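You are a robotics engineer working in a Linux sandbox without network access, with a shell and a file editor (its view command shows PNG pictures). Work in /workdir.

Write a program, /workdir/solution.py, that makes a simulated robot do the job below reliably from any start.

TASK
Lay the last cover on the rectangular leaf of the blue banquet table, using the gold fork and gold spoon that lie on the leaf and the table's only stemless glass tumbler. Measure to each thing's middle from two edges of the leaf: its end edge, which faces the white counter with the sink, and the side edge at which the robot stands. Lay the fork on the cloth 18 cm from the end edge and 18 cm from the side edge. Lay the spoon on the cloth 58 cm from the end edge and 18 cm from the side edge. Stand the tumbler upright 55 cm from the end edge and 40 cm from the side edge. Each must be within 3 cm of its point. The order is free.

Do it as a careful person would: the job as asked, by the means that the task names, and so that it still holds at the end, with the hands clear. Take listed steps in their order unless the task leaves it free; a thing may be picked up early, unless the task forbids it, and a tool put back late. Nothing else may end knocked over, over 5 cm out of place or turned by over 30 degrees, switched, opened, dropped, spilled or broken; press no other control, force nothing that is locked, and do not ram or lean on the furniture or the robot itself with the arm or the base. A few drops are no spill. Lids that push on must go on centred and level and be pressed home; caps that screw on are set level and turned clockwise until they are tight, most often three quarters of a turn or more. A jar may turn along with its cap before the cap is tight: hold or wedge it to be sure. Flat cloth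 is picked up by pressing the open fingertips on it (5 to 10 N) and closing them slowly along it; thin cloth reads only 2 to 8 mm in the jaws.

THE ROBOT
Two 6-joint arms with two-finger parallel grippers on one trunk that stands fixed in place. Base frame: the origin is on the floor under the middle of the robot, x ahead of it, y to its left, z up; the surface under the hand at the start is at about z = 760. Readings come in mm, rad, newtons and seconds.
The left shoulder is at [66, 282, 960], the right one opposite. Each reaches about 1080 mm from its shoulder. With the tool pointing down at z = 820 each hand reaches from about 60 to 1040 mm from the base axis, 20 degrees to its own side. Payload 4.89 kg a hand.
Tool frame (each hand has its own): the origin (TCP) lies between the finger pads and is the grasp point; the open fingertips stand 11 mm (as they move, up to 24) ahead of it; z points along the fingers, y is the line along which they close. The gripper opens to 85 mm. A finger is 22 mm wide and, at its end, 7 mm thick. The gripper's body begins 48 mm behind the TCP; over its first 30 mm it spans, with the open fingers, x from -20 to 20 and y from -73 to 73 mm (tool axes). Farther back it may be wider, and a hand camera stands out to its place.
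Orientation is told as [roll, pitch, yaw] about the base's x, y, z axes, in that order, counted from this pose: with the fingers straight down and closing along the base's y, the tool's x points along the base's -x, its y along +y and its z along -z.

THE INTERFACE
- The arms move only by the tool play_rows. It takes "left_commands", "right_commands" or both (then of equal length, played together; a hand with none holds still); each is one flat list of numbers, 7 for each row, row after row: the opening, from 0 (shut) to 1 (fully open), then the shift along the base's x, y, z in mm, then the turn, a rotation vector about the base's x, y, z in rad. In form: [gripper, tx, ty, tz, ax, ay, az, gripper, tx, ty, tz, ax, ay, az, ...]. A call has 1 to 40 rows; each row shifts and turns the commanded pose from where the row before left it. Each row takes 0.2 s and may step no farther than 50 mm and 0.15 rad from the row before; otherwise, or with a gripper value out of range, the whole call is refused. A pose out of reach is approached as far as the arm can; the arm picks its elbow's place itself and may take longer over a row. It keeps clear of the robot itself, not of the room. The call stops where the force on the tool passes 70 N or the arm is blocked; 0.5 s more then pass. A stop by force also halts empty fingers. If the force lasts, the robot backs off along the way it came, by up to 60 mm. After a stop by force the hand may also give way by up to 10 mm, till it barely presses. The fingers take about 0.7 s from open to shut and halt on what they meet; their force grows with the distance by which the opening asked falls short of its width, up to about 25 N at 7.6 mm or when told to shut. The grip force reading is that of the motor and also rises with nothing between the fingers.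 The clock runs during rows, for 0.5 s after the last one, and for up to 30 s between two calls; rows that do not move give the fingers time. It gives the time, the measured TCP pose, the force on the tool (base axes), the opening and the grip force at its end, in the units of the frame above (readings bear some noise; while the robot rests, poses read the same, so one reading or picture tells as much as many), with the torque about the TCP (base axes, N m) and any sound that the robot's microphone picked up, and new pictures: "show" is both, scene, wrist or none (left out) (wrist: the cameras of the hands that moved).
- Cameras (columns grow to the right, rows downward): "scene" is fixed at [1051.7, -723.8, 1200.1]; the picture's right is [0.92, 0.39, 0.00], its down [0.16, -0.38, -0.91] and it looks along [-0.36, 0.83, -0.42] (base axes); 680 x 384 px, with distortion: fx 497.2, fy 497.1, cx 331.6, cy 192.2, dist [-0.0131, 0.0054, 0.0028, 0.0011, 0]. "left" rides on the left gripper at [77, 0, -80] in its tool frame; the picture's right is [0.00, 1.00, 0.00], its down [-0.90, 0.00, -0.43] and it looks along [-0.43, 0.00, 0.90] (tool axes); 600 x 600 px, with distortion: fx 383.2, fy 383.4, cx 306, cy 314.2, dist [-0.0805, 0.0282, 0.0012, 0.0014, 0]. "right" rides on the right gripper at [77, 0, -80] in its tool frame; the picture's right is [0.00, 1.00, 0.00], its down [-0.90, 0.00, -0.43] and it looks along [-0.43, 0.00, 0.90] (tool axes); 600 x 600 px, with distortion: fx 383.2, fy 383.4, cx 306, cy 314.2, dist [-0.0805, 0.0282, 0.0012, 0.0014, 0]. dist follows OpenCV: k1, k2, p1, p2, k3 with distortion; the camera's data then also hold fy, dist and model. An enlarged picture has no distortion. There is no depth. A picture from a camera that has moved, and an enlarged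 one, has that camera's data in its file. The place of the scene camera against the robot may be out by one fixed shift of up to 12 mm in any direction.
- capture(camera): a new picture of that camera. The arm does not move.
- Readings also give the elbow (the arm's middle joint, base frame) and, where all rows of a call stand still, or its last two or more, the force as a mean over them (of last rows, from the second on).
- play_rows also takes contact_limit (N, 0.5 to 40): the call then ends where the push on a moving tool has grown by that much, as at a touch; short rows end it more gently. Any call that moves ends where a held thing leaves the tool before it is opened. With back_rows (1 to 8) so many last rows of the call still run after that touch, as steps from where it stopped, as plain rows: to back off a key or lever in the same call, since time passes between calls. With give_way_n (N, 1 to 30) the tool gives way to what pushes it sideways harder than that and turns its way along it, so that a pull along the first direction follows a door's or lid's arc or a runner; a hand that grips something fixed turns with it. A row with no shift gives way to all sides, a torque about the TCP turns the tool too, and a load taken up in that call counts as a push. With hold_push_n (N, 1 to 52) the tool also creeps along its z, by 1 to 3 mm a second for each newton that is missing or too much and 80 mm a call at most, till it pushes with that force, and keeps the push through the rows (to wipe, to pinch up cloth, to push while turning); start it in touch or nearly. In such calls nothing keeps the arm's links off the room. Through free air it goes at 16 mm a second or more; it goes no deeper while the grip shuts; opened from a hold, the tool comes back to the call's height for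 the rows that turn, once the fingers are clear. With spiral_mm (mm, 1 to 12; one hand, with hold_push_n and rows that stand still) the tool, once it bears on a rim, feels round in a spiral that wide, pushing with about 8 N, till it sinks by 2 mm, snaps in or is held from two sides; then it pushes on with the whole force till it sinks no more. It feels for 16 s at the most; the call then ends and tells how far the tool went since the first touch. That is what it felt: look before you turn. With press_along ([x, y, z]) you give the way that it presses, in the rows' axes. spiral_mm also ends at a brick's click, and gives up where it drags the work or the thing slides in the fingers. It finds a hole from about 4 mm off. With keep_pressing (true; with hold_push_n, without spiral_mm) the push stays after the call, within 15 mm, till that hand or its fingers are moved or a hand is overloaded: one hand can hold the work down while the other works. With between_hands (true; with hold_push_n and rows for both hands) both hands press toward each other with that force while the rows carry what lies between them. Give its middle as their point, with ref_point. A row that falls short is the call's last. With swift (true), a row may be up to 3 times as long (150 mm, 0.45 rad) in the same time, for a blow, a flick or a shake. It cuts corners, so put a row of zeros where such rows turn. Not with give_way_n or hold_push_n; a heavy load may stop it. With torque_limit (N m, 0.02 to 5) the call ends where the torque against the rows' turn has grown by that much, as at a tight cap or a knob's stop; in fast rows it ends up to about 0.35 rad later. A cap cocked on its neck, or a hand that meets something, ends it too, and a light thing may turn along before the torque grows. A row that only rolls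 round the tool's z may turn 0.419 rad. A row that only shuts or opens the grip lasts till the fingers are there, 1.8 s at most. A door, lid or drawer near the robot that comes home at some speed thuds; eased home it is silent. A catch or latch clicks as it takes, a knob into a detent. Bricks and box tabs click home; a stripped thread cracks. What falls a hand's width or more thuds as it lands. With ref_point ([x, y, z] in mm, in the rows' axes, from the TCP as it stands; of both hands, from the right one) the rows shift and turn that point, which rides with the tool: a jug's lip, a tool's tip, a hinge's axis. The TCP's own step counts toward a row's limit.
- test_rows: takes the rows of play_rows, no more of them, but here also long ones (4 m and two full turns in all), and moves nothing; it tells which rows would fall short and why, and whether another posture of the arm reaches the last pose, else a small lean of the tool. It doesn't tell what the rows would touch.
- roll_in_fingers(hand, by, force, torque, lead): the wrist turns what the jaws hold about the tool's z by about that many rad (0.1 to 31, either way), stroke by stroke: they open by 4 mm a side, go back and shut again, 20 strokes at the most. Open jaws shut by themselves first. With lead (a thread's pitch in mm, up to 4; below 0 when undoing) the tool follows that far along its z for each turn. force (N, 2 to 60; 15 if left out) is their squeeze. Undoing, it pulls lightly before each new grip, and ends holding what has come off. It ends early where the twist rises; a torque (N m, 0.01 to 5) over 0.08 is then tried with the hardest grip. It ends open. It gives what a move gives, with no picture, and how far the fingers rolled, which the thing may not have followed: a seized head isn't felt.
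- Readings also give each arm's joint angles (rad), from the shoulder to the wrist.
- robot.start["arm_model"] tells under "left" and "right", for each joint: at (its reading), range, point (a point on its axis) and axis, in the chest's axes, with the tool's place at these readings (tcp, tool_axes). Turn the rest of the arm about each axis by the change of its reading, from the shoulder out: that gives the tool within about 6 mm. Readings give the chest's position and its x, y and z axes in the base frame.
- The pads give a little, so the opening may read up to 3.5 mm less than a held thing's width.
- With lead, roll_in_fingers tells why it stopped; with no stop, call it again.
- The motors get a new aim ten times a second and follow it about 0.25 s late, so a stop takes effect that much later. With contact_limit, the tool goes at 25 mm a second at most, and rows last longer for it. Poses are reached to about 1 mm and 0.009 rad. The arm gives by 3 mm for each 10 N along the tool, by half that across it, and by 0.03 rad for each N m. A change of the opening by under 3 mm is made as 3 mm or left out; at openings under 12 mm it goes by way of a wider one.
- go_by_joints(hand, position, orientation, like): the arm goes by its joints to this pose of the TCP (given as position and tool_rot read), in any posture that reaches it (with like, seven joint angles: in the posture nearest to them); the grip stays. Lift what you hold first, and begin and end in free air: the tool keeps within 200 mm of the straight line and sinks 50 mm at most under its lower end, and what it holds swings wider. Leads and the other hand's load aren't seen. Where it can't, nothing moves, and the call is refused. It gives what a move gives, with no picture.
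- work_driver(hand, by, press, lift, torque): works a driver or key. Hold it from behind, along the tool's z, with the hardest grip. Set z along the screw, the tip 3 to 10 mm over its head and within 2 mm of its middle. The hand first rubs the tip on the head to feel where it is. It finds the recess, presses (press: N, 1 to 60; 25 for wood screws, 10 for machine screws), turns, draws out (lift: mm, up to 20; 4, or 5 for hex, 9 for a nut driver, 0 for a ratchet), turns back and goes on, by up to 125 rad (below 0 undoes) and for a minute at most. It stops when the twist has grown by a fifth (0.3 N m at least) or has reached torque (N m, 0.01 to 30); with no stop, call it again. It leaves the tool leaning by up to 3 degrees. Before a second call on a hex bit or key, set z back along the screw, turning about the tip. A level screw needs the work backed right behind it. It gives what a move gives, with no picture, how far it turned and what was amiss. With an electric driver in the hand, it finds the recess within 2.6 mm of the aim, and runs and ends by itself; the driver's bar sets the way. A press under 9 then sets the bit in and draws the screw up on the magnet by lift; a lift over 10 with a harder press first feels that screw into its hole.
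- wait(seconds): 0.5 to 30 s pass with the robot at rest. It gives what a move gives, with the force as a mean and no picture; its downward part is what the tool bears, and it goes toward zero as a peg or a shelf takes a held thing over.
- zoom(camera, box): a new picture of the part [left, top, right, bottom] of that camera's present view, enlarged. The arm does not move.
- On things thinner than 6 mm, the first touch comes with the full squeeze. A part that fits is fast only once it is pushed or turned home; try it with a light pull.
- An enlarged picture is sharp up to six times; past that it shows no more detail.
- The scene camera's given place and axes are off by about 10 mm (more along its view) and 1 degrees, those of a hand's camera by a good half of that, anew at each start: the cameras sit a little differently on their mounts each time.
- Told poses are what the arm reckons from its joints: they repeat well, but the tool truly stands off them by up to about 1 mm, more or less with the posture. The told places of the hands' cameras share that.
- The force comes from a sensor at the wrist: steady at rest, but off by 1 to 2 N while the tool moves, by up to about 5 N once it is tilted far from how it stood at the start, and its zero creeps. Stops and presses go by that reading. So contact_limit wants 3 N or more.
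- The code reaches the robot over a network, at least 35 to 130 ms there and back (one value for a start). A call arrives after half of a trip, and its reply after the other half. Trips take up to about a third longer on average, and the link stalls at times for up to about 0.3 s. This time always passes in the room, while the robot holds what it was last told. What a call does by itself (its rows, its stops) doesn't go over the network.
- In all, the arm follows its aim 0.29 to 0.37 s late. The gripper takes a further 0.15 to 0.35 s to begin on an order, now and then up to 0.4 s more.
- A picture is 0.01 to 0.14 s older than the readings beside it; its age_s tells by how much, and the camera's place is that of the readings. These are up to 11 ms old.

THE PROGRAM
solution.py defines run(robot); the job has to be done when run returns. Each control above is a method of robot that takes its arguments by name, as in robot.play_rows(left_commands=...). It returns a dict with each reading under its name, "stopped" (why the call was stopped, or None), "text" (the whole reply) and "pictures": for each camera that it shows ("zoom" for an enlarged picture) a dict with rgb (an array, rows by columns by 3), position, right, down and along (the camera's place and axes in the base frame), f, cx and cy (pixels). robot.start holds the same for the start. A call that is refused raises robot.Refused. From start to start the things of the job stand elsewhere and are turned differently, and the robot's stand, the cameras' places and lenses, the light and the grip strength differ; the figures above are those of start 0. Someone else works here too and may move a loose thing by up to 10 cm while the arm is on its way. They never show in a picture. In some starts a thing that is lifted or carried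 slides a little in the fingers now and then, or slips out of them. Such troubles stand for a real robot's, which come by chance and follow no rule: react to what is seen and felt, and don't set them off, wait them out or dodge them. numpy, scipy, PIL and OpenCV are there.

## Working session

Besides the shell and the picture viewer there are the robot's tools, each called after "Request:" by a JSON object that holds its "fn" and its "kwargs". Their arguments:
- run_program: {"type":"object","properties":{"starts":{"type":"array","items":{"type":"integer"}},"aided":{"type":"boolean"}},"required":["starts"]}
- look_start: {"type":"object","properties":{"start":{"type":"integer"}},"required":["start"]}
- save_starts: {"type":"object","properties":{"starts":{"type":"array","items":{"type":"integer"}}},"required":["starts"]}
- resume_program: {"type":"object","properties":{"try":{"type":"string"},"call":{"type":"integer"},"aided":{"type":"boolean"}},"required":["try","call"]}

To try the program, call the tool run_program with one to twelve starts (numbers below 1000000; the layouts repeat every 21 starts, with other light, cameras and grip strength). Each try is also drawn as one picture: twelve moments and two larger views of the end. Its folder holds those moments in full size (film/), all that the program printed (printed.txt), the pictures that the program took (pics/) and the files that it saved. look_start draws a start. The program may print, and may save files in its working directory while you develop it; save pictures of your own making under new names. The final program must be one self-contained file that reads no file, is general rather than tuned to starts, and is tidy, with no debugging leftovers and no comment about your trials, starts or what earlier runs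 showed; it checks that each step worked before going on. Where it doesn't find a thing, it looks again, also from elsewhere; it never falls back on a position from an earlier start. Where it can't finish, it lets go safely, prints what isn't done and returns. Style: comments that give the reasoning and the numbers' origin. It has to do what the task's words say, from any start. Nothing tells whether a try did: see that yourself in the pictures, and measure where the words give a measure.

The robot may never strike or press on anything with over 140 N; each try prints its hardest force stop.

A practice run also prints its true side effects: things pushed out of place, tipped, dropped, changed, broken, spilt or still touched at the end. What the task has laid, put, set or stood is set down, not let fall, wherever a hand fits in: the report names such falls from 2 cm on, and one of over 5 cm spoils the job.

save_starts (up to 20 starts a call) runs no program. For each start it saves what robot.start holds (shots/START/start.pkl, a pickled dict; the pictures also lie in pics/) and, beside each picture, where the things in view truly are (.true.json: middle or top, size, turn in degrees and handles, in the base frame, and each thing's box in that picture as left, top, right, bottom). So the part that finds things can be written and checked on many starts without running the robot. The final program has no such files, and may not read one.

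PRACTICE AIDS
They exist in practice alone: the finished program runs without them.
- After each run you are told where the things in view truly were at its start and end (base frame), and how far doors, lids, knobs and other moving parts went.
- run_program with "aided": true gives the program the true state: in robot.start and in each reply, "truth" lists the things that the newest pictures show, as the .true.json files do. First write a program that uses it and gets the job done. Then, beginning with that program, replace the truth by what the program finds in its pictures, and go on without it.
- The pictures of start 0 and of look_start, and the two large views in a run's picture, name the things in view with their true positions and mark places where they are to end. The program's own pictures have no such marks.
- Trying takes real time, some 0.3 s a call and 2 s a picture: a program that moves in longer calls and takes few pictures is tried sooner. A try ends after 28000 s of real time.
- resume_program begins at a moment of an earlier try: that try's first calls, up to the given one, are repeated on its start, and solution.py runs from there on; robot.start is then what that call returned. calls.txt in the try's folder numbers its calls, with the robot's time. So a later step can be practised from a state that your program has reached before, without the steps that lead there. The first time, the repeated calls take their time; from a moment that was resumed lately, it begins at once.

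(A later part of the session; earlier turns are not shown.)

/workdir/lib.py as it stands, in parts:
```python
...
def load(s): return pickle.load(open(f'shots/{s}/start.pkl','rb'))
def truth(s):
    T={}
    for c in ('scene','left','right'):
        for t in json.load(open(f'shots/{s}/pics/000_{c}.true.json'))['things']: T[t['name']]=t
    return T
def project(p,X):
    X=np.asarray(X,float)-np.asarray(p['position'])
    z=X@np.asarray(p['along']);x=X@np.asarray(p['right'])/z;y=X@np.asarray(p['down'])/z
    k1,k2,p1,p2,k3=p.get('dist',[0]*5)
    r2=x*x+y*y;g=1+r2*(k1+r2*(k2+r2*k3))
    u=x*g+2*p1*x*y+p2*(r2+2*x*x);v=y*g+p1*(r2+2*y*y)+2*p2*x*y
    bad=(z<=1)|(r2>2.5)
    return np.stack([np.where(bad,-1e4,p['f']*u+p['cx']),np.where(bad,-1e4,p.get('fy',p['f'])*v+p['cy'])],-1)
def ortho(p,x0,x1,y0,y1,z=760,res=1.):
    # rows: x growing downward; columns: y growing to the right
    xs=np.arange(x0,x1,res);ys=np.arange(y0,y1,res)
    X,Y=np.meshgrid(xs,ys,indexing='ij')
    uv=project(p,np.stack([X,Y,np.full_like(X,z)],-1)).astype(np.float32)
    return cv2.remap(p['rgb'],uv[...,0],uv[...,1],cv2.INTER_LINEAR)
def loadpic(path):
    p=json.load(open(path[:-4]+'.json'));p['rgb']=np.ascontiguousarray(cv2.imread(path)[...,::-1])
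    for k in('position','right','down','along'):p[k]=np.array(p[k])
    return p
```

View /workdir/tmp/a.png

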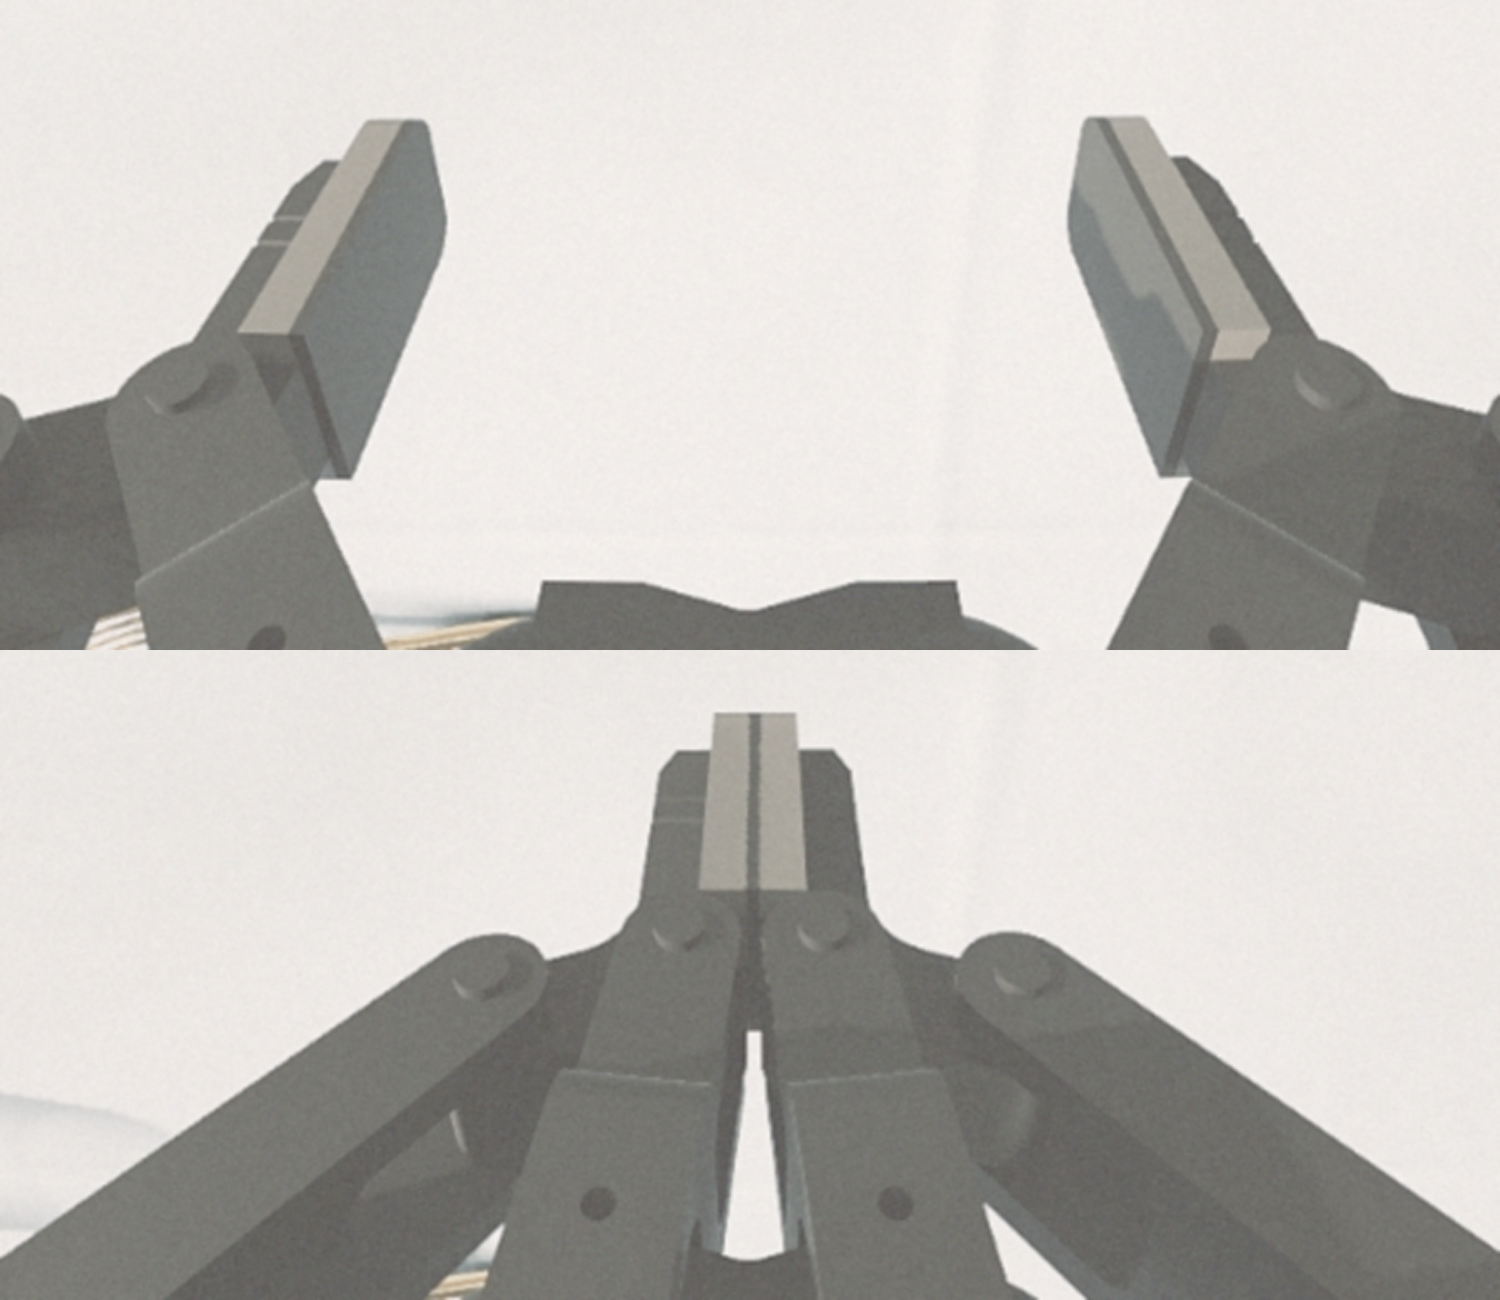

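```bash
cd /workdir; cat > calib.py <<'E'
from lib import *
from scipy.spatial.transform import Rotation as Rot
from scipy.optimize import least_squares
from scipy.ndimage import map_coordinates
R0=np.diag([-1.,1,-1])
def tool(r,h): return np.array(r[h+'_position']),Rot.from_euler('xyz',r[h+'_tool_rot']).as_matrix()@R0
def intool(p,r,h):
    t,R=tool(r,h);q=dict(p)
    q['position']=R.T@(p['position']-t)
    for k in('right','down','along'):q[k]=R.T@p[k]
    return q
def adjust(p,m):
    # m: shift and turn in camera axes
    A=np.stack([p['right'],p['down'],p['along']],1);q=dict(p)
    q['position']=p['position']+A@m[:3]
    q['right'],q['down'],q['along']=(A@Rot.from_rotvec(m[3:]).as_matrix()).T
    return q
D0=dict(hx=11.,yi=42.6,yo=50.,zt=11.,zb=-26.5)
def outline(D):
    P=[];Q=[];I=[]
    hx,yi,yo,zt,zb=[D[k] for k in('hx','yi','yo','zt','zb')]
    E=[((hx,yi+.7,zt),(hx,yo-1,zt),4),((hx-4,yi,zt),(-hx+4,yi,zt),8),((-hx,yi,zt-4),(-hx,yi,zb+1),16),((-hx,yi+.6,zb),(-hx,yi+2.6,zb),3),((hx,yo,zt-2),(hx,yo,zt-7),4)]
    for s in(1,-1):
        for j,(a,b,n) in enumerate(E):
            a=np.array(a)*[1,s,1];b=np.array(b)*[1,s,1]
            for t in np.linspace(0,1,n): P.append(a+t*(b-a));Q.append((b-a)/np.linalg.norm(b-a));I.append(j)
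    return np.array(P),np.array(Q),np.array(I)
def normals(cam,P,Q):
    uv=project(cam,P);t=project(cam,P+Q*.1)-uv;n=t[:,::-1]*[1,-1];n/=np.linalg.norm(n,axis=1)[:,None]
    c=project(cam,np.stack([0*P[:,0],np.sign(P[:,1])*46,0*P[:,0]-8],1))
    n*=np.sign(((uv-c)*n).sum(1))[:,None]
    return uv,n
def samp(im,uv): return map_coordinates(im,[uv[...,1],uv[...,0]],order=1,mode='nearest')
SIG=np.array([6,6,6,.007,.007,.007])
def fit(cam,D=D0):
    g=cam['rgb'].astype(np.float32).mean(2);P,Q,I=outline(D)
    uv,n=normals(cam,P,Q)
    b=cv2.GaussianBlur(np.log(g+20),(0,0),2.5)
    A=np.stack([cam['right'],cam['down'],cam['along']],1)
    ax=np.arange(-15,15.1,1.);G=np.stack(np.meshgrid(ax,ax,np.arange(-21,21.1,1.5)),-1).reshape(-1,3)
    U=project(cam,P[None,::2]-(G@A.T)[:,None])
    sc=np.clip(samp(b,U+3*n[::2])-samp(b,U-3*n[::2]),-.3,.4).mean(1)
    m=np.r_[G[sc.argmax()],0,0,0]
    gs=cv2.GaussianBlur(g,(0,0),.8)
    for w in(6,3,2):
        uv,n=normals(adjust(cam,m),P,Q)
        s=np.arange(-w,w+.01,.1);S=uv[:,None]+s[None,:,None]*n[:,None]
        d=samp(gs,S+.7*n[:,None])-samp(gs,S-.7*n[:,None])
        k=d.argmax(1);ok=(d.max(1)>6)&(k>0)&(k<len(s)-1)
        e=uv+s[k][:,None]*n
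        f=lambda m:np.r_[((project(adjust(cam,m),P)-e)*n).sum(1)[ok]/.5,m/SIG]
        r=least_squares(f,m,loss='soft_l1',x_scale=SIG);m=r.x
    res=((project(adjust(cam,m),P)-e)*n).sum(1)
    return m,e,n,ok,res,sc.max()
if __name__=='__main__':
    C=[];np.set_printoptions(precision=2,suppress=True,linewidth=200)
    for s in range(40):
        d=load(s)
        for h in('left','right'):
            cam=intool(d['pictures'][h],d,h);m,e,n,ok,res,sc=fit(cam)
            C.append((s,h,cam,m,e,n,ok,res,sc))
    pickle.dump(C,open('tmp/cal.pkl','wb'))
    M=np.array([c[3] for c in C]);M[:,3:]*=57.3
    print(M.mean(0),M.std(0),abs(M).max(0));I=outline(D0)[2]
    RES=np.array([np.where(c[6],c[7],np.nan) for c in C]);print(np.nanmedian(RES,0));print(np.array([np.sqrt(np.nanmean(r**2)) for r in RES]));print(np.array([c[6].mean() for c in C]).min(),min(c[8] for c in C))
    print(np.mean([c[2]['position'] for c in C],0),np.std([c[2]['position'] for c in C],0),np.mean([c[2]['along'] for c in C],0)*100)
E
time python3 calib.py
```

```text
[ 0.76  0.05  0.69  0.13  0.03 -0.05] [3.12 3.57 7.05 0.46 0.34 0.42] [ 8.37  8.1  16.08  2.43  1.15  1.17]
[ 0.35  0.72  0.29  0.26  0.23  0.15  0.13  0.14  0.1   0.13  0.1   0.32  0.12  0.08  0.03  0.08  0.05  0.01  0.05 -0.02  0.05  0.03  0.02 -0.01 -0.02 -0.05 -0.05 -0.08  0.15  0.15  0.06  1.72  2.3
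  2.38  2.24  1.2   1.92  1.81  0.63  0.25  0.17  0.17  0.16  0.12  0.13  0.14  0.36  0.16  0.11  0.07  0.01  0.06  0.01  0.03  0.03  0.03  0.01 -0.01 -0.05 -0.06 -0.09 -0.09 -0.15  0.26  0.27  0.17
  1.1   2.29  2.36  2.33]
[0.69 0.59 0.78 0.23 0.17 0.38 0.12 0.71 0.19 0.19 0.82 0.39 0.16 0.23 0.51 0.18 0.7  0.24 0.38 0.64 0.52 0.19 0.24 0.27 0.24 0.62 0.93 0.63 0.75 0.2  0.34 0.14 0.74 0.97 0.64 0.39 0.74 0.4  0.66
 0.24 0.67 0.69 0.63 0.75 0.42 0.65 0.32 0.23 0.22 0.39 0.25 0.74 0.73 0.15 0.21 0.19 0.58 0.69 0.23 0.68 0.42 0.74 0.18 0.18 0.37 0.14 0.26 0.58 0.79 0.55 0.23 0.66 0.47 0.61 0.22 0.9  0.54 0.26
 0.17 0.76]
0.6571428571428571 0.25429773
[ 76.99  -0.   -80.81] [0.41 0.44 0.21] [-43.02  -0.01  90.27]
real	0m14.853s
user	0m13.023s
sys	0m1.749s
```

```bash
cd /workdir; sed -i 's/,((hx,yo,zt-2),(hx,yo,zt-7),4)\]/]/; s/((hx,yi+.7,zt),(hx,yo-1,zt),4)/((hx,yi+2.5,zt),(hx,yo-1.5,zt),4)/; s/SIG=np.array(\[6,6,6,/SIG=np.array([4,4,7,/' calib.py; python3 calib.py; cat > t2.py <<'E'
from calib import *
np.set_printoptions(precision=2,suppress=True,linewidth=200)
C=pickle.load(open('tmp/cal.pkl','rb'))
def ringfit(p,c,r=36.,z=844.):
    g=cv2.GaussianBlur(p['rgb'].astype(np.float32).mean(2),(0,0),.7)
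    a=np.linspace(0,2*np.pi,72,endpoint=False);U=np.stack([np.cos(a),np.sin(a)],1)
    x=np.array([c[0],c[1],r])
    for w in(9,4,3):
        s=np.arange(-w,w+.01,.1)
        X=x[:2]+(x[2]+s)[None,:,None]*U[:,None];uv=project(p,np.dstack([X,np.full(X.shape[:2],z)]))
        if uv.min()<0 or uv.max()>600: return None
        v=samp(g,uv);k=v.argmin(1);E=X[np.arange(72),k]
        r_=least_squares(lambda x:np.linalg.norm(E-x[:2],axis=1)-x[2],x,loss='cauchy',f_scale=.5);x=r_.x
    return x,np.mean(abs(r_.fun)<1)
out=[]
for s,h,cam,m,*_ in C:
    d=load(s);T=truth(s);c=np.array(T['water glass']['centre'],float)
    p=d['pictures'][h];a=ringfit(adjust(p,m),c);b=ringfit(p,c)
    if a and a[1]>.85: print(s,h,(c-p['position']).round(0),'cal',a[0]-[c[0],c[1],0],round(a[1],2),'raw',b and b[0]-[c[0],c[1],0],m[3:]*57.3)
m=C[1][3];m2=C[0][3]
for f in('001_right','002_right'):
    p=loadpic(f'runs/005_start0/pics/{f}.png')
    for z in (842,843,844,845): print(f,z,ringfit(adjust(p,m),[859,-302],z=z))
E
python3 t2.py
```

```text
[ 0.8  -0.4   0.91 -0.16  0.01 -0.04] [3.1  3.49 6.97 0.28 0.33 0.44] [ 8.15  8.42 16.12  1.19  1.12  1.32]
[ 0.2   0.56  0.1  -0.2   0.32  0.05  0.08  0.09  0.09  0.04  0.12  0.2   0.11 -0.04 -0.04 -0.07 -0.05 -0.05 -0.03 -0.01 -0.06 -0.   -0.03 -0.01 -0.04 -0.   -0.03 -0.02  0.11  0.13  0.04  1.76 -1.29
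 -1.19 -1.02  0.35  0.11  0.13  0.13  0.13  0.11  0.14  0.28  0.11 -0.01 -0.01 -0.07 -0.06 -0.06 -0.07 -0.05 -0.05 -0.03 -0.09 -0.06 -0.07 -0.07 -0.03 -0.07  0.21  0.23  0.15]
[0.34 0.15 0.19 0.18 0.2  0.3  0.15 0.19 0.19 0.16 0.21 0.17 0.19 0.18 0.16 0.22 0.3  0.19 0.17 0.17 0.23 0.2  0.22 0.25 0.28 0.13 0.31 0.17 0.21 0.19 0.35 0.16 0.19 0.15 0.17 0.17 0.19 0.18 0.17
 0.26 0.21 0.13 0.2  0.44 0.19 0.15 0.31 0.2  0.19 0.17 0.22 0.18 0.17 0.22 0.2  0.2  0.16 0.18 0.28 0.17 0.17 0.15 0.19 0.19 0.18 0.15 0.22 0.14 0.25 0.19 0.22 0.26 0.28 0.17 0.24 0.37 0.27 0.22
 0.17 0.39]
0.6935483870967742 0.26317185
[ 76.99  -0.   -80.81] [0.41 0.44 0.21] [-43.02  -0.01  90.27]
0 right [ 261.   12. -323.] cal [-1.42 -1.6  36.53] 0.99 raw [-7.88 -0.97 35.93] [-0.34  0.17  0.03]
1 right [ 253.    3. -238.] cal [ 1.15 -0.39 36.68] 0.96 raw [ 3.87 -5.29 36.71] [-0.04  0.01 -0.22]
5 right [ 283.  -66. -324.] cal [ 0.66 -0.29 36.66] 1.0 raw [-2.97 -4.5  36.3 ] [ 0.13  0.05 -0.13]
6 right [ 332.  -25. -288.] cal [-0.84 -0.44 36.43] 0.96 raw [-10.09  -4.63  36.33] [-0.09  0.02 -0.84]
12 right [ 334.   -6. -303.] cal [ 0.2  -0.14 36.53] 1.0 raw [-1.63 -0.27 35.7 ] [-0.02  0.22  0.28]
15 right [ 363. -111. -324.] cal [-0.28  0.17 36.35] 0.94 raw [ 3.33  0.3  36.83] [-0.39 -0.08  0.05]
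22 right [ 405.   18. -302.] cal [ 2.79 -1.08 36.48] 0.88 raw [-5.38 -1.14 35.75] [-0.41 -0.12 -0.18]
26 right [ 293.  -36. -316.] cal [ 3.59 -0.34 36.94] 1.0 raw [14.17 -4.23 37.6 ] [-0.06 -0.15 -0.79]
31 right [ 418. -140. -322.] cal [-3.94  1.12 35.92] 0.88 raw [-3.87 -0.3  36.04] [-0.19 -0.12 -0.09]
36 right [ 206.  -59. -263.] cal [-1.57  0.84 36.42] 1.0 raw [-0.43  4.34 36.62] [-0.33 -0.21  0.64]
001_right 842 (array([ 859.96, -303.44,   36.93]), np.float64(1.0))
001_right 843 (array([ 859.21, -303.45,   36.75]), np.float64(1.0))
001_right 844 (array([ 858.44, -303.46,   36.58]), np.float64(1.0))
001_right 845 (array([ 857.69, -303.46,   36.4 ]), np.float64(1.0))
002_right 842 (array([ 866.59, -303.26,   37.29]), np.float64(0.75))
002_right 843 (array([ 864.06, -303.25,   36.87]), np.float64(0.7777777777777778))
002_right 844 (array([ 861.84, -303.34,   36.28]), np.float64(0.7638888888888888))
002_right 845 (array([ 859.31, -303.29,   35.87]), np.float64(0.7916666666666666))
```

```bash
cd /workdir; cat > kin.py <<'E'
from lib import *
from scipy.spatial.transform import Rotation as Rot
R0=np.diag([-1.,1,-1]);UP=np.array([0,0,1.])
def ori(az,tilt,roll=0): return Rot.from_euler('ZYZ',[az,-tilt,roll]).as_matrix()@R0
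class Arm:
    def __init__(s,start,h):
        m=start['arm_model'][h];C=np.array(start['chest axes']).T;c=np.array(start['chest position'])
        P=np.array(m['point'])@C.T+c;ax=np.array(m['axis'])@C.T;tcp=C@m['tcp']+c
        s.base=np.array([*P[0,:2],P[1,2]]);n=ax[1]/np.linalg.norm(ax[1])
        flat=lambda v:np.linalg.norm(v-(v@n)*n)
        s.upper,s.fore,s.wrist=flat(P[3]-P[1]),flat(P[4]-P[3]),flat(P[6]-P[4])
        W=P[5]+ax[5]*((P[6]-P[5])@ax[5])
        s.off=(W-s.base)@n;s.offf=(P[4]-s.base)@n;s.tool=np.linalg.norm(tcp-W)
    def solve(s,p,R):
        z=R[:,2];W=p-s.tool*z;d=W-s.base;r=np.hypot(*d[:2])
        a=np.arctan2(d[1],d[0])-np.arcsin(np.clip(s.off/r,-1,1))
        u=np.array([np.cos(a),np.sin(a),0]);n=np.cross(UP,u)
        k=np.cross(z,n);sk=np.linalg.norm(k);k/=sk
        P6=W-s.wrist*k;P5=P6-(s.off-s.offf)*n
        x,y=(P5-s.base)@u,P5[2]-s.base[2];D=np.hypot(x,y)
        e=np.arctan2(y,x)+np.arccos(np.clip((s.upper**2+D*D-s.fore**2)/(2*s.upper*D),-1,1))
        E=s.base+s.upper*(np.cos(e)*u+np.sin(e)*UP)+s.offf*n
        return s.upper+s.fore-D,E,P5,P6,W,n
    def balls(s,p,R):
        sp,E,P5,P6,W,n=s.solve(p,R)
        B=[(*(E+t*(P5-E)),45) for t in np.linspace(0,1,12)]
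        o=np.sign(s.off)*n
        B+=[(*(P5+t*o),45) for t in(-20,40,80,127)]
        k=(W-P6)/s.wrist
        B+=[(*(P6+t*k),45) for t in(-20,50,100)]
        B+=[(*(p-t*R[:,2]),45) for t in(262,200,150,100)]
        B+=[(*(p+R@[85,0,-95]),35)]
        return sp,np.array(B)
def clear(B,c,r,top):
    dh=np.maximum(np.hypot(*(B[:,:2]-c).T)-r,0);dv=np.maximum(B[:,2]-top,0)
    return (np.hypot(dh,dv)-B[:,3]).min()
def leaf(s):
    T=truth(s)
    if T['dinner fork']['yaw']==0: return np.array([335.,-150]),np.array([1.,0]),np.array([0,1.])
    return np.array([600.,T['charger plate']['centre'][1]+962]),np.array([0,-1.]),np.array([1.,0])
if __name__=='__main__':
    d=load(0);A={h:Arm(d,h) for h in('left','right')};print(vars(A['left']),vars(A['right']))
    print(A['right'].solve(np.array([800.3,-302,900.2]),ori(0,.695)))
    for tl,x in((0,980),(20,1060),(40,1120),(55,1140)): print(tl,[round(A['left'].solve(np.array([x-e,300,835.]),ori(0,np.radians(tl)))[0],1) for e in(0,10)])
    for s in range(21):
        T=truth(s);O,ea,eb=leaf(s);L=lambda a,b:O+a*ea+b*eb
        g=np.array(T['water glass']['centre'][:2]);goal=L(550,400);h='left' if ea[0] else 'right';arm=A[h]
        obs=[(L(1187,30),39,965),(L(971,30),45,835),(L(515,827),28,940)]
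        def best(p,tl):
            o=[];az0=np.arctan2(*(p-arm.base[:2])[::-1])
            for ph in range(-60,61,5):
                sp,B=arm.balls(np.r_[p,845],ori(az0+np.radians(ph),np.radians(tl)))
                if sp>4:o.append((round(min(clear(B,*x) for x in obs)),ph,round(sp)))
            return max(o) if o else None
        r=[(tl,best(g,tl),best(goal,tl)) for tl in range(0,66,5)]
        print(s,round(np.linalg.norm(g-arm.base[:2])),round(np.linalg.norm(goal-arm.base[:2])),'min tilt',[min([x[0] for x in r if x[i]],default=None) for i in(1,2)],[(t,a) for t,a,b in r if a and b][:3])
E
python3 kin.py
```

```text
{'base': array([ 59.984, 420.088, 960.   ]), 'upper': np.float64(424.9488349502237), 'fore': np.float64(392.03663842503306), 'wrist': np.float64(141.45454202744023), 'off': np.float64(-134.01064541491462), 'offf': np.float64(-6.9781749063727885), 'tool': np.float64(242.0600181921564)} {'base': array([  59.816, -419.912,  960.   ]), 'upper': np.float64(425.0517912075548), 'fore': np.float64(391.9535761194558), 'wrist': np.float64(141.40610980247578), 'off': np.float64(133.99678881359384), 'offf': np.float64(6.973287437987302), 'tool': np.float64(242.08014579130412)}
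(np.float64(342.3045761538653), array([ 300.13086831, -419.55931052, 1310.6654982 ]), array([ 533.19271034, -425.98265793,  995.5964197 ]), array([ 536.69223805, -299.00737211,  995.5964197 ]), array([ 645.27539944, -302.        , 1086.13055211]), array([ 0.02755024,  0.99962042, -0.        ]))
0 [np.float64(31.6), np.float64(41.5)]
20 [np.float64(32.7), np.float64(42.7)]
40 [np.float64(22.3), np.float64(32.3)]
55 [np.float64(11.9), np.float64(21.9)]
0 808 998 min tilt [0, 15] [(15, (188, -60, 182)), (20, (178, -60, 192)), (25, (168, -60, 200))]
1 864 1016 min tilt [0, 15] [(15, (196, -60, 126)), (20, (185, -60, 135)), (25, (173, -60, 143))]
2 894 998 min tilt [0, 15] [(15, (197, -60, 96)), (20, (183, -60, 105)), (25, (169, -60, 114))]
3 898 998 min tilt [0, 15] [(15, (135, -60, 92)), (20, (136, -60, 102)), (25, (139, -60, 110))]
4 930 1036 min tilt [0, 25] [(25, (112, -60, 77)), (30, (112, -60, 84)), (35, (113, -60, 90))]
5 830 1016 min tilt [0, 15] [(15, (171, -60, 160)), (20, (166, -60, 169)), (25, (151, -60, 178))]
6 900 1036 min tilt [0, 25] [(25, (170, -60, 108)), (30, (154, -60, 115)), (35, (137, -60, 121))]
7 1059 842 min tilt [30, 0] [(30, (60, 15, 7)), (35, (85, 30, 5)), (40, (99, 35, 6))]
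8 943 1036 min tilt [0, 25] [(25, (188, -60, 65)), (30, (176, -60, 72)), (35, (163, -60, 78))]
9 850 1016 min tilt [0, 15] [(15, (164, -60, 140)), (20, (168, -60, 149)), (25, (154, -60, 158))]
10 866 1036 min tilt [0, 25] [(25, (157, -60, 142)), (30, (140, -60, 149)), (35, (122, -60, 155))]
11 940 1036 min tilt [0, 25] [(25, (117, -60, 68)), (30, (118, -60, 75)), (35, (119, -60, 81))]
12 908 1016 min tilt [0, 15] [(15, (204, -60, 82)), (20, (190, -60, 92)), (25, (176, -60, 100))]
13 1023 842 min tilt [20, 0] [(20, (102, 30, 5)), (25, (118, 45, 4)), (30, (128, 50, 7))]
14 931 998 min tilt [0, 15] [(15, (150, -60, 59)), (20, (154, -60, 68)), (25, (156, -60, 77))]
15 786 1016 min tilt [0, 15] [(15, (175, -60, 204)), (20, (164, -60, 213)), (25, (149, -60, 222))]
16 1037 1016 min tilt [25, 15] [(25, (153, 0, 19)), (30, (145, 5, 33)), (35, (133, -35, 21))]
17 877 1036 min tilt [0, 25] [(25, (80, -60, 131)), (30, (79, -60, 138)), (35, (81, -60, 144))]
18 859 1016 min tilt [0, 15] [(15, (186, -60, 132)), (20, (173, -60, 141)), (25, (158, -60, 149))]
19 827 998 min tilt [0, 15] [(15, (138, -60, 164)), (20, (143, -60, 173)), (25, (149, -60, 181))]
20 1051 1036 min tilt [25, 25] [(25, (113, -5, 4)), (30, (131, -20, 12)), (35, (124, -15, 26))]
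```

```bash
cd /workdir; cat > t3.py <<'E'
from calib import *
C=pickle.load(open('tmp/cal.pkl','rb'))
p=adjust(loadpic('runs/005_start0/pics/003_zoom.png'),C[1][3]);q=loadpic('runs/005_start0/pics/004_zoom.png')
# silhouette seen from afar: project on the vertical plane through the axis
def side(p,c):
    v=c-p['position'][:2];v/=np.linalg.norm(v);t=np.array([-v[1],v[0],0])
    Z,U=np.meshgrid(np.arange(870,735,-.2),np.arange(-60,60,.2),indexing='ij')
    X=np.r_[c,0]+U[...,None]*t+Z[...,None]*np.array([0,0,1])
    uv=project(p,X).astype(np.float32);o=cv2.remap(p['rgb'],uv[...,0],uv[...,1],cv2.INTER_LINEAR)
    o=(255*(o/255.)**3).astype(np.uint8)
    for z in range(760,850,10): cv2.line(o,(0,int((870-z)*5)),(30,int((870-z)*5)),(255,0,0),1);cv2.line(o,(570,int((870-z)*5)),(600,int((870-z)*5)),(255,0,0),1)
    for u in(-42.6,42.6):cv2.line(o,(int((u+60)*5),0),(int((u+60)*5),100),(255,0,0),1)
    return o
s=load(26)['pictures']['scene']
cv2.imwrite('tmp/a.png',np.hstack([side(p,np.array([859,-303.3])),cv2.resize(load(4)['pictures']['scene']['rgb'][240:350,405:505],None,fx=6.136,fy=6.136,interpolation=cv2.INTER_CUBIC)[:675]])[...,::-1])
E
python3 t3.py
```

```text
(no output)
```

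View /workdir/tmp/a.png

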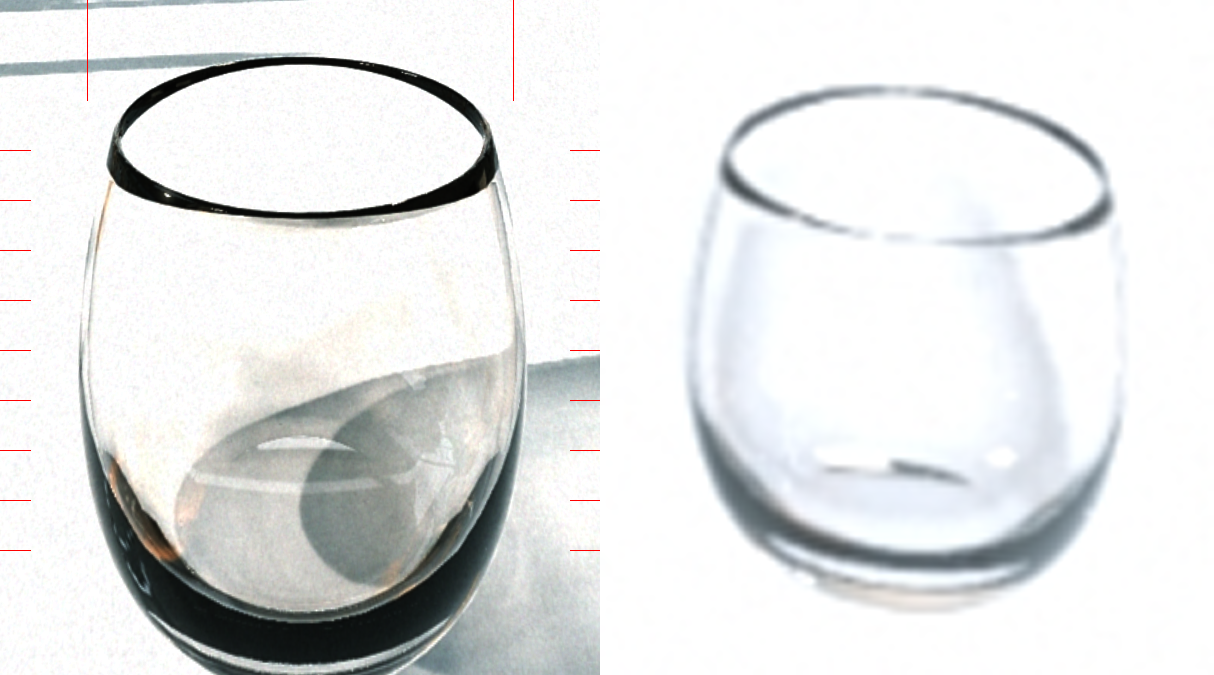

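```bash
cd /workdir; python3 - <<'E'
s=open('kin.py').read()
s=s.replace("""        s.upper,s.fore,s.wrist=flat(P[3]-P[1]),flat(P[4]-P[3]),flat(P[6]-P[4])
        W=P[5]+ax[5]*((P[6]-P[5])@ax[5])
""","""        W=P[5]+ax[5]*((P[6]-P[5])@ax[5])
        s.upper,s.fore,s.wrist=flat(P[3]-P[1]),flat(P[4]-P[3]),flat(W-P[4])
""")
s=s.replace("""r if a and b][:3])""","""r if a and b][:3])
        if s in(7,13):print('   goal',[(t,b) for t,a,b in r if a and b][:3])
        for nm,G in(('dinner fork',L(180,180)),('soup spoon',L(580,180))):
            c=np.array(T[nm]['centre'][:2]);o={}
            for hh,ar in A.items():
                mt=lambda p:min([t for t in range(0,61,1) if ar.solve(np.r_[p,775],ori(np.arctan2(*(p-ar.base[:2])[::-1]),np.radians(t)))[0]>3],default=None)
                o[hh[0]]=(mt(c),mt(G))
            if min((99 if None in v else max(v)) for v in o.values())>0: print('      ',nm,c,o)""")
open('kin.py','w').write(s)
E
python3 kin.py | sed 's/np.float64//g'
```

```text
{'base': array([ 59.984, 420.088, 960.   ]), 'upper': (424.9488349502237), 'fore': (392.03663842503306), 'wrist': (99.99225574707347), 'off': (-134.01064541491462), 'offf': (-6.9781749063727885), 'tool': (242.0600181921564)} {'base': array([  59.816, -419.912,  960.   ]), 'upper': (425.0517912075548), 'fore': (391.9535761194558), 'wrist': (99.99479155061415), 'off': (133.99678881359384), 'offf': (6.973287437987302), 'tool': (242.08014579130412)}
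((308.0262529400904), array([ 299.9595292 , -419.5545883 , 1310.78285247]), array([ 564.99170304, -426.85906041, 1022.10968546]), array([ 568.49123074, -299.8837746 , 1022.10968546]), array([ 645.27539944, -302.        , 1086.13055211]), array([ 0.02755024,  0.99962042, -0.        ]))
0 [(-9.4), (0.5)]
20 [(-7.2), (2.8)]
40 [(-8.9), (1.1)]
55 [(-8.2), (1.8)]
0 808 998 min tilt [0, 25] [(25, (186, -60, 159)), (30, (178, -60, 167)), (35, (169, -60, 173))]
       dinner fork [940.  -6.] {'l': (14, 0), 'r': (13, 23)}
1 864 1016 min tilt [0, 30] [(30, (188, -60, 110)), (35, (178, -60, 117)), (40, (168, -60, 122))]
       dinner fork [1071.  225.] {'l': (30, 0), 'r': (None, 35)}
2 894 998 min tilt [0, 25] [(25, (195, -60, 73)), (30, (183, -60, 80)), (35, (170, -60, 87))]
       dinner fork [992.  14.] {'l': (25, 0), 'r': (29, 23)}
3 898 998 min tilt [0, 25] [(25, (160, -60, 69)), (30, (165, -60, 77)), (35, (160, -60, 83))]
       dinner fork [1024.  221.] {'l': (16, 0), 'r': (None, 23)}
4 930 1036 min tilt [5, 35] [(35, (118, -60, 51)), (40, (121, -60, 56)), (45, (123, -60, 60))]
5 830 1016 min tilt [0, 30] [(30, (156, -60, 144)), (35, (141, -60, 151)), (40, (127, -60, 156))]
6 900 1036 min tilt [0, 35] [(35, (168, -60, 81)), (40, (154, -60, 86)), (45, (141, -60, 90))]
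7 1059 842 min tilt [45, 0] [(45, (43, 10, 7)), (50, (73, 20, 5)), (55, (77, 20, 9))]
   goal [(45, (342, 60, 147)), (50, (352, 60, 149)), (55, (362, 60, 149))]
       soup spoon [764. -25.] {'l': (0, 5), 'r': (0, 11)}
8 943 1036 min tilt [10, 35] [(35, (175, -60, 38)), (40, (165, -60, 43)), (45, (154, -60, 47))]
       dinner fork [974. 111.] {'l': (11, 0), 'r': (42, None)}
9 850 1016 min tilt [0, 30] [(30, (161, -60, 124)), (35, (146, -60, 131)), (40, (130, -60, 136))]
10 866 1036 min tilt [0, 35] [(35, (149, -60, 115)), (40, (133, -60, 120)), (45, (116, -60, 124))]
11 940 1036 min tilt [10, 35] [(35, (121, -60, 41)), (40, (125, -60, 46)), (45, (127, -60, 50))]
12 908 1016 min tilt [0, 30] [(30, (185, -60, 67)), (35, (174, -60, 73)), (40, (163, -60, 78))]
       dinner fork [971.   3.] {'l': (21, 0), 'r': (22, 35)}
13 1023 842 min tilt [30, 0] [(30, (78, 15, 6)), (35, (102, 30, 5)), (40, (114, 35, 8))]
   goal [(30, (312, 60, 132)), (35, (322, 60, 139)), (40, (332, 60, 144))]
       soup spoon [854.  94.] {'l': (0, 5), 'r': (6, 11)}
14 931 998 min tilt [5, 25] [(25, (158, -60, 36)), (30, (164, -60, 43)), (35, (165, -60, 50))]
15 786 1016 min tilt [0, 30] [(30, (149, -60, 188)), (35, (135, -60, 195)), (40, (120, -60, 200))]
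16 1037 1016 min tilt [35, 30] [(35, (131, 5, 10)), (40, (126, 10, 22)), (45, (115, 10, 31))]
       dinner fork [970. -89.] {'l': (35, 0), 'r': (12, 35)}
17 877 1036 min tilt [0, 35] [(35, (105, -60, 104)), (40, (106, -60, 110)), (45, (109, -60, 113))]
       soup spoon [939.  75.] {'l': (6, 0), 'r': (23, 0)}
18 859 1016 min tilt [0, 30] [(30, (168, -60, 116)), (35, (155, -60, 122)), (40, (141, -60, 127))]
       dinner fork [973. 260.] {'l': (2, 0), 'r': (None, 35)}
19 827 998 min tilt [0, 25] [(25, (161, -60, 140)), (30, (151, -60, 148)), (35, (135, -60, 154))]
20 1051 1036 min tilt [40, 35] [(40, (108, -10, 6)), (45, (105, -5, 17)), (50, (95, -5, 25))]
```

```bash
cd /workdir; cat > t4.py <<'E'
from calib import *
C=pickle.load(open('tmp/cal.pkl','rb'));M={(c[0],c[1]):c[3] for c in C}
def side(p,c):
    Z,U=np.meshgrid(np.arange(790,745,-.25),np.arange(-110,110,.25),indexing='ij')
    X=np.stack([c[0]+0*U,c[1]+U,Z],-1)
    uv=project(p,X).astype(np.float32);o=cv2.remap(p['rgb'],uv[...,0],uv[...,1],cv2.INTER_CUBIC)
    for z in range(760,781,5): cv2.line(o,(0,int((790-z)*4)),(30,int((790-z)*4)),(255,0,0),1);cv2.line(o,(850,int((790-z)*4)),(880,int((790-z)*4)),(255,0,0),1)
    for u in range(-100,101,20): cv2.line(o,(440+4*u,0),(440+4*u,10 if u else 20),(255,0,0),1)
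    return o
def top(p,c,z=768):
    o=ortho(p,c[0]-30,c[0]+30,c[1]-110,c[1]+110,z,.25).copy()
    for u in range(-100,101,20): cv2.line(o,(440+4*u,0),(440+4*u,10 if u else 20),(255,0,0),1)
    return o
a=adjust(loadpic('runs/005_start0/pics/008_left.png'),M[0,'left']);b=adjust(loadpic('runs/005_start0/pics/012_left.png'),M[0,'left'])
c=adjust(load(3)['pictures']['left'],M[3,'left']);e=adjust(load(13)['pictures']['left'],M[13,'left'])
f=np.rot90(ortho(e,503,723,221,281,768,.25),-1)
g=adjust(load(16)['pictures']['left'],M[16,'left'])
L=np.vstack([top(a,[611,143]),side(adjust(load(11)['pictures']['right'],M[11,'right']),[888,-41]),side(adjust(load(2)['pictures']['left'],M[2,'left']),[886,56]),side(load(5)['pictures']['scene'],[600,30])])
Rr=np.vstack([f,side(b,[940,-6]),side(c,[1024,221]),side(load(1)['pictures']['scene'],[1071,225])])
cv2.imwrite('tmp/a.png',np.hstack([L,Rr])[...,::-1])
E
python3 t4.py
```

```text
(no output)
```

View /workdir/tmp/a.png

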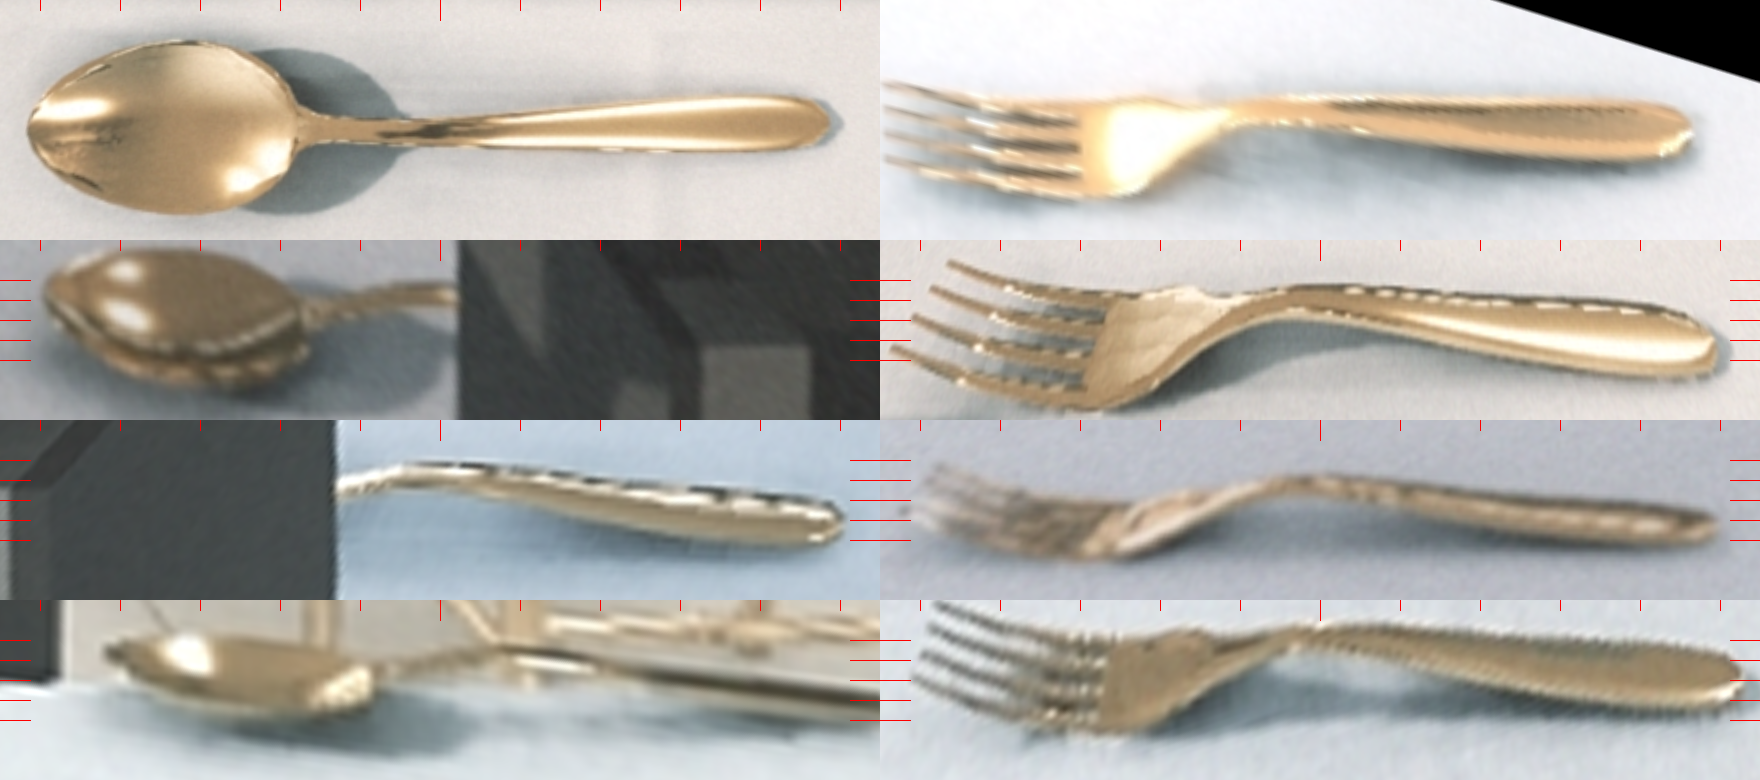

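```bash
cd /workdir; cat > solution.py <<'E'
import numpy as np, pickle
from scipy.spatial.transform import Rotation as Rot
R0=np.diag([-1.,1,-1]);UP=np.array([0,0,1.])
def tip(w):
    s=-0.103+w/114.3;return 11+57.15*(np.sqrt(1-s*s)-0.767)
def run(robot):
    S={'r':robot.start}
    def pose(h):
        r=S['r'];return np.array(r[h+'_position']),Rot.from_euler('xyz',r[h+'_tool_rot']).as_matrix()@R0
    def move(h,p,R,g=1,show='none',step=45,hold=1,**k):
        p0,Ra=pose(h)
        if p is None: c=[];p=p0
        else:
            d=np.array(p,float)-p0;w=Rot.from_matrix(R@Ra.T).as_rotvec()
            n=int(max(1,np.ceil(max(np.linalg.norm(d)/step,np.linalg.norm(w)/0.14))));c=[g,*(d/n),*(w/n)]*n
        c+=[g,0,0,0,0,0,0]*hold
        S['r']=r=robot.play_rows(**{h+'_commands':[float(x) for x in c]},show=show,**k)
        print(h[0],np.round(p,1),'err',np.round(r[h+'_position']-np.array(p),1),r['stopped'],r['time'],'open',r[h+'_opening'],r[h+'_grip_force'],'F',r.get(h+'_mean force',r[h+'_wrist_force']),[k for k in r if 'sound' in k])
        if show!='none': print('     ',[(t['name'],t.get('centre'),t.get('yaw'),t.get('tilt')) for t in r['truth'] if t['name'] in('dinner fork','water glass','soup spoon')])
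        return r
    def ori(az,tilt,roll=0): return Rot.from_euler('ZYZ',np.radians([az,-tilt,roll])).as_matrix()@R0
    T={t['name']:t for t in robot.start['truth']}
    # fork
    c=np.array(T['dinner fork']['centre'],float);R=ori(0,35)
    p=np.r_[c[:2],773]-(tip(7)-7)*R[:,2]
    move('left',[850,225,900],R,g=.3)
    move('left',p-60*R[:,2],R,g=.3,show='wrist')
    move('left',p-10*R[:,2],R,g=.3)
    move('left',p,R,g=.3,contact_limit=5,show='wrist')
    move('left',None,R,g=0,hold=4,show='both')
    robot.zoom(camera='scene',box=[350,240,470,384])
    move('left',p+[-10,0,20],R,g=0,step=10,show='both')
    q=p-np.r_[c[:2],0]+[780,335,0]
    move('left',q+[0,0,20],R,g=0,step=25,show='both')
    move('left',q-[0,0,6],R,g=0,step=3,contact_limit=3,show='wrist')
    move('left',None,R,g=.3,hold=4,show='wrist')
    move('left',q-100*R[:,2],R,g=.3,show='both')
    # spoon
    c=np.array(T['soup spoon']['centre'],float);R=ori(0,0)
    p=np.r_[c[:2],765]-tip(7)*R[:,2]
    move('left',p-100*R[:,2],R,g=.3,show='wrist')
    move('left',p,R,g=.3,step=25)
    move('left',None,R,g=0,hold=4,show='wrist')
    move('left',p+[0,0,20],R,g=0,step=10,show='both')
    q=np.r_[780,-65,p[2]]
    move('left',q+[0,0,20],R,g=0,step=25,show='both')
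    move('left',q-[0,0,8],R,g=0,step=3,contact_limit=3,show='wrist')
    move('left',None,R,g=.3,hold=4,show='wrist')
    move('left',q-150*R[:,2],R,g=.3,show='both')
    move('left',[600,300,1000],R,g=1)
    # glass
    c=np.array(T['water glass']['centre'],float);R=ori(-10,38)
    p=np.r_[c[:2],845]
    move('right',p+[-40,0,120],R,show='wrist')
    move('right',p+[0,0,35],R,show='wrist')
    move('right',p,R,step=5,contact_limit=4,show='both')
    move('right',None,R,g=.8,hold=5,show='both')
    move('right',p+[0,0,12],R,g=.8,step=4,hold=3,show='both')
    robot.zoom(camera='scene',box=[100,100,260,240])
    R=ori(15,38);q=np.r_[1000,-35,845]
    move('right',q+[0,0,12],R,g=.8,step=15,hold=3,show='both')
    move('right',q-[0,0,8],R,g=.8,step=3,contact_limit=3,hold=0,show='both')
    move('right',None,R,g=1,hold=4,show='wrist')
    move('right',q+[0,0,40],R,g=1,step=10,show='wrist')
    move('right',q+[-80,-30,120],R,g=1,show='both')
E
```

```text
(no output)
```

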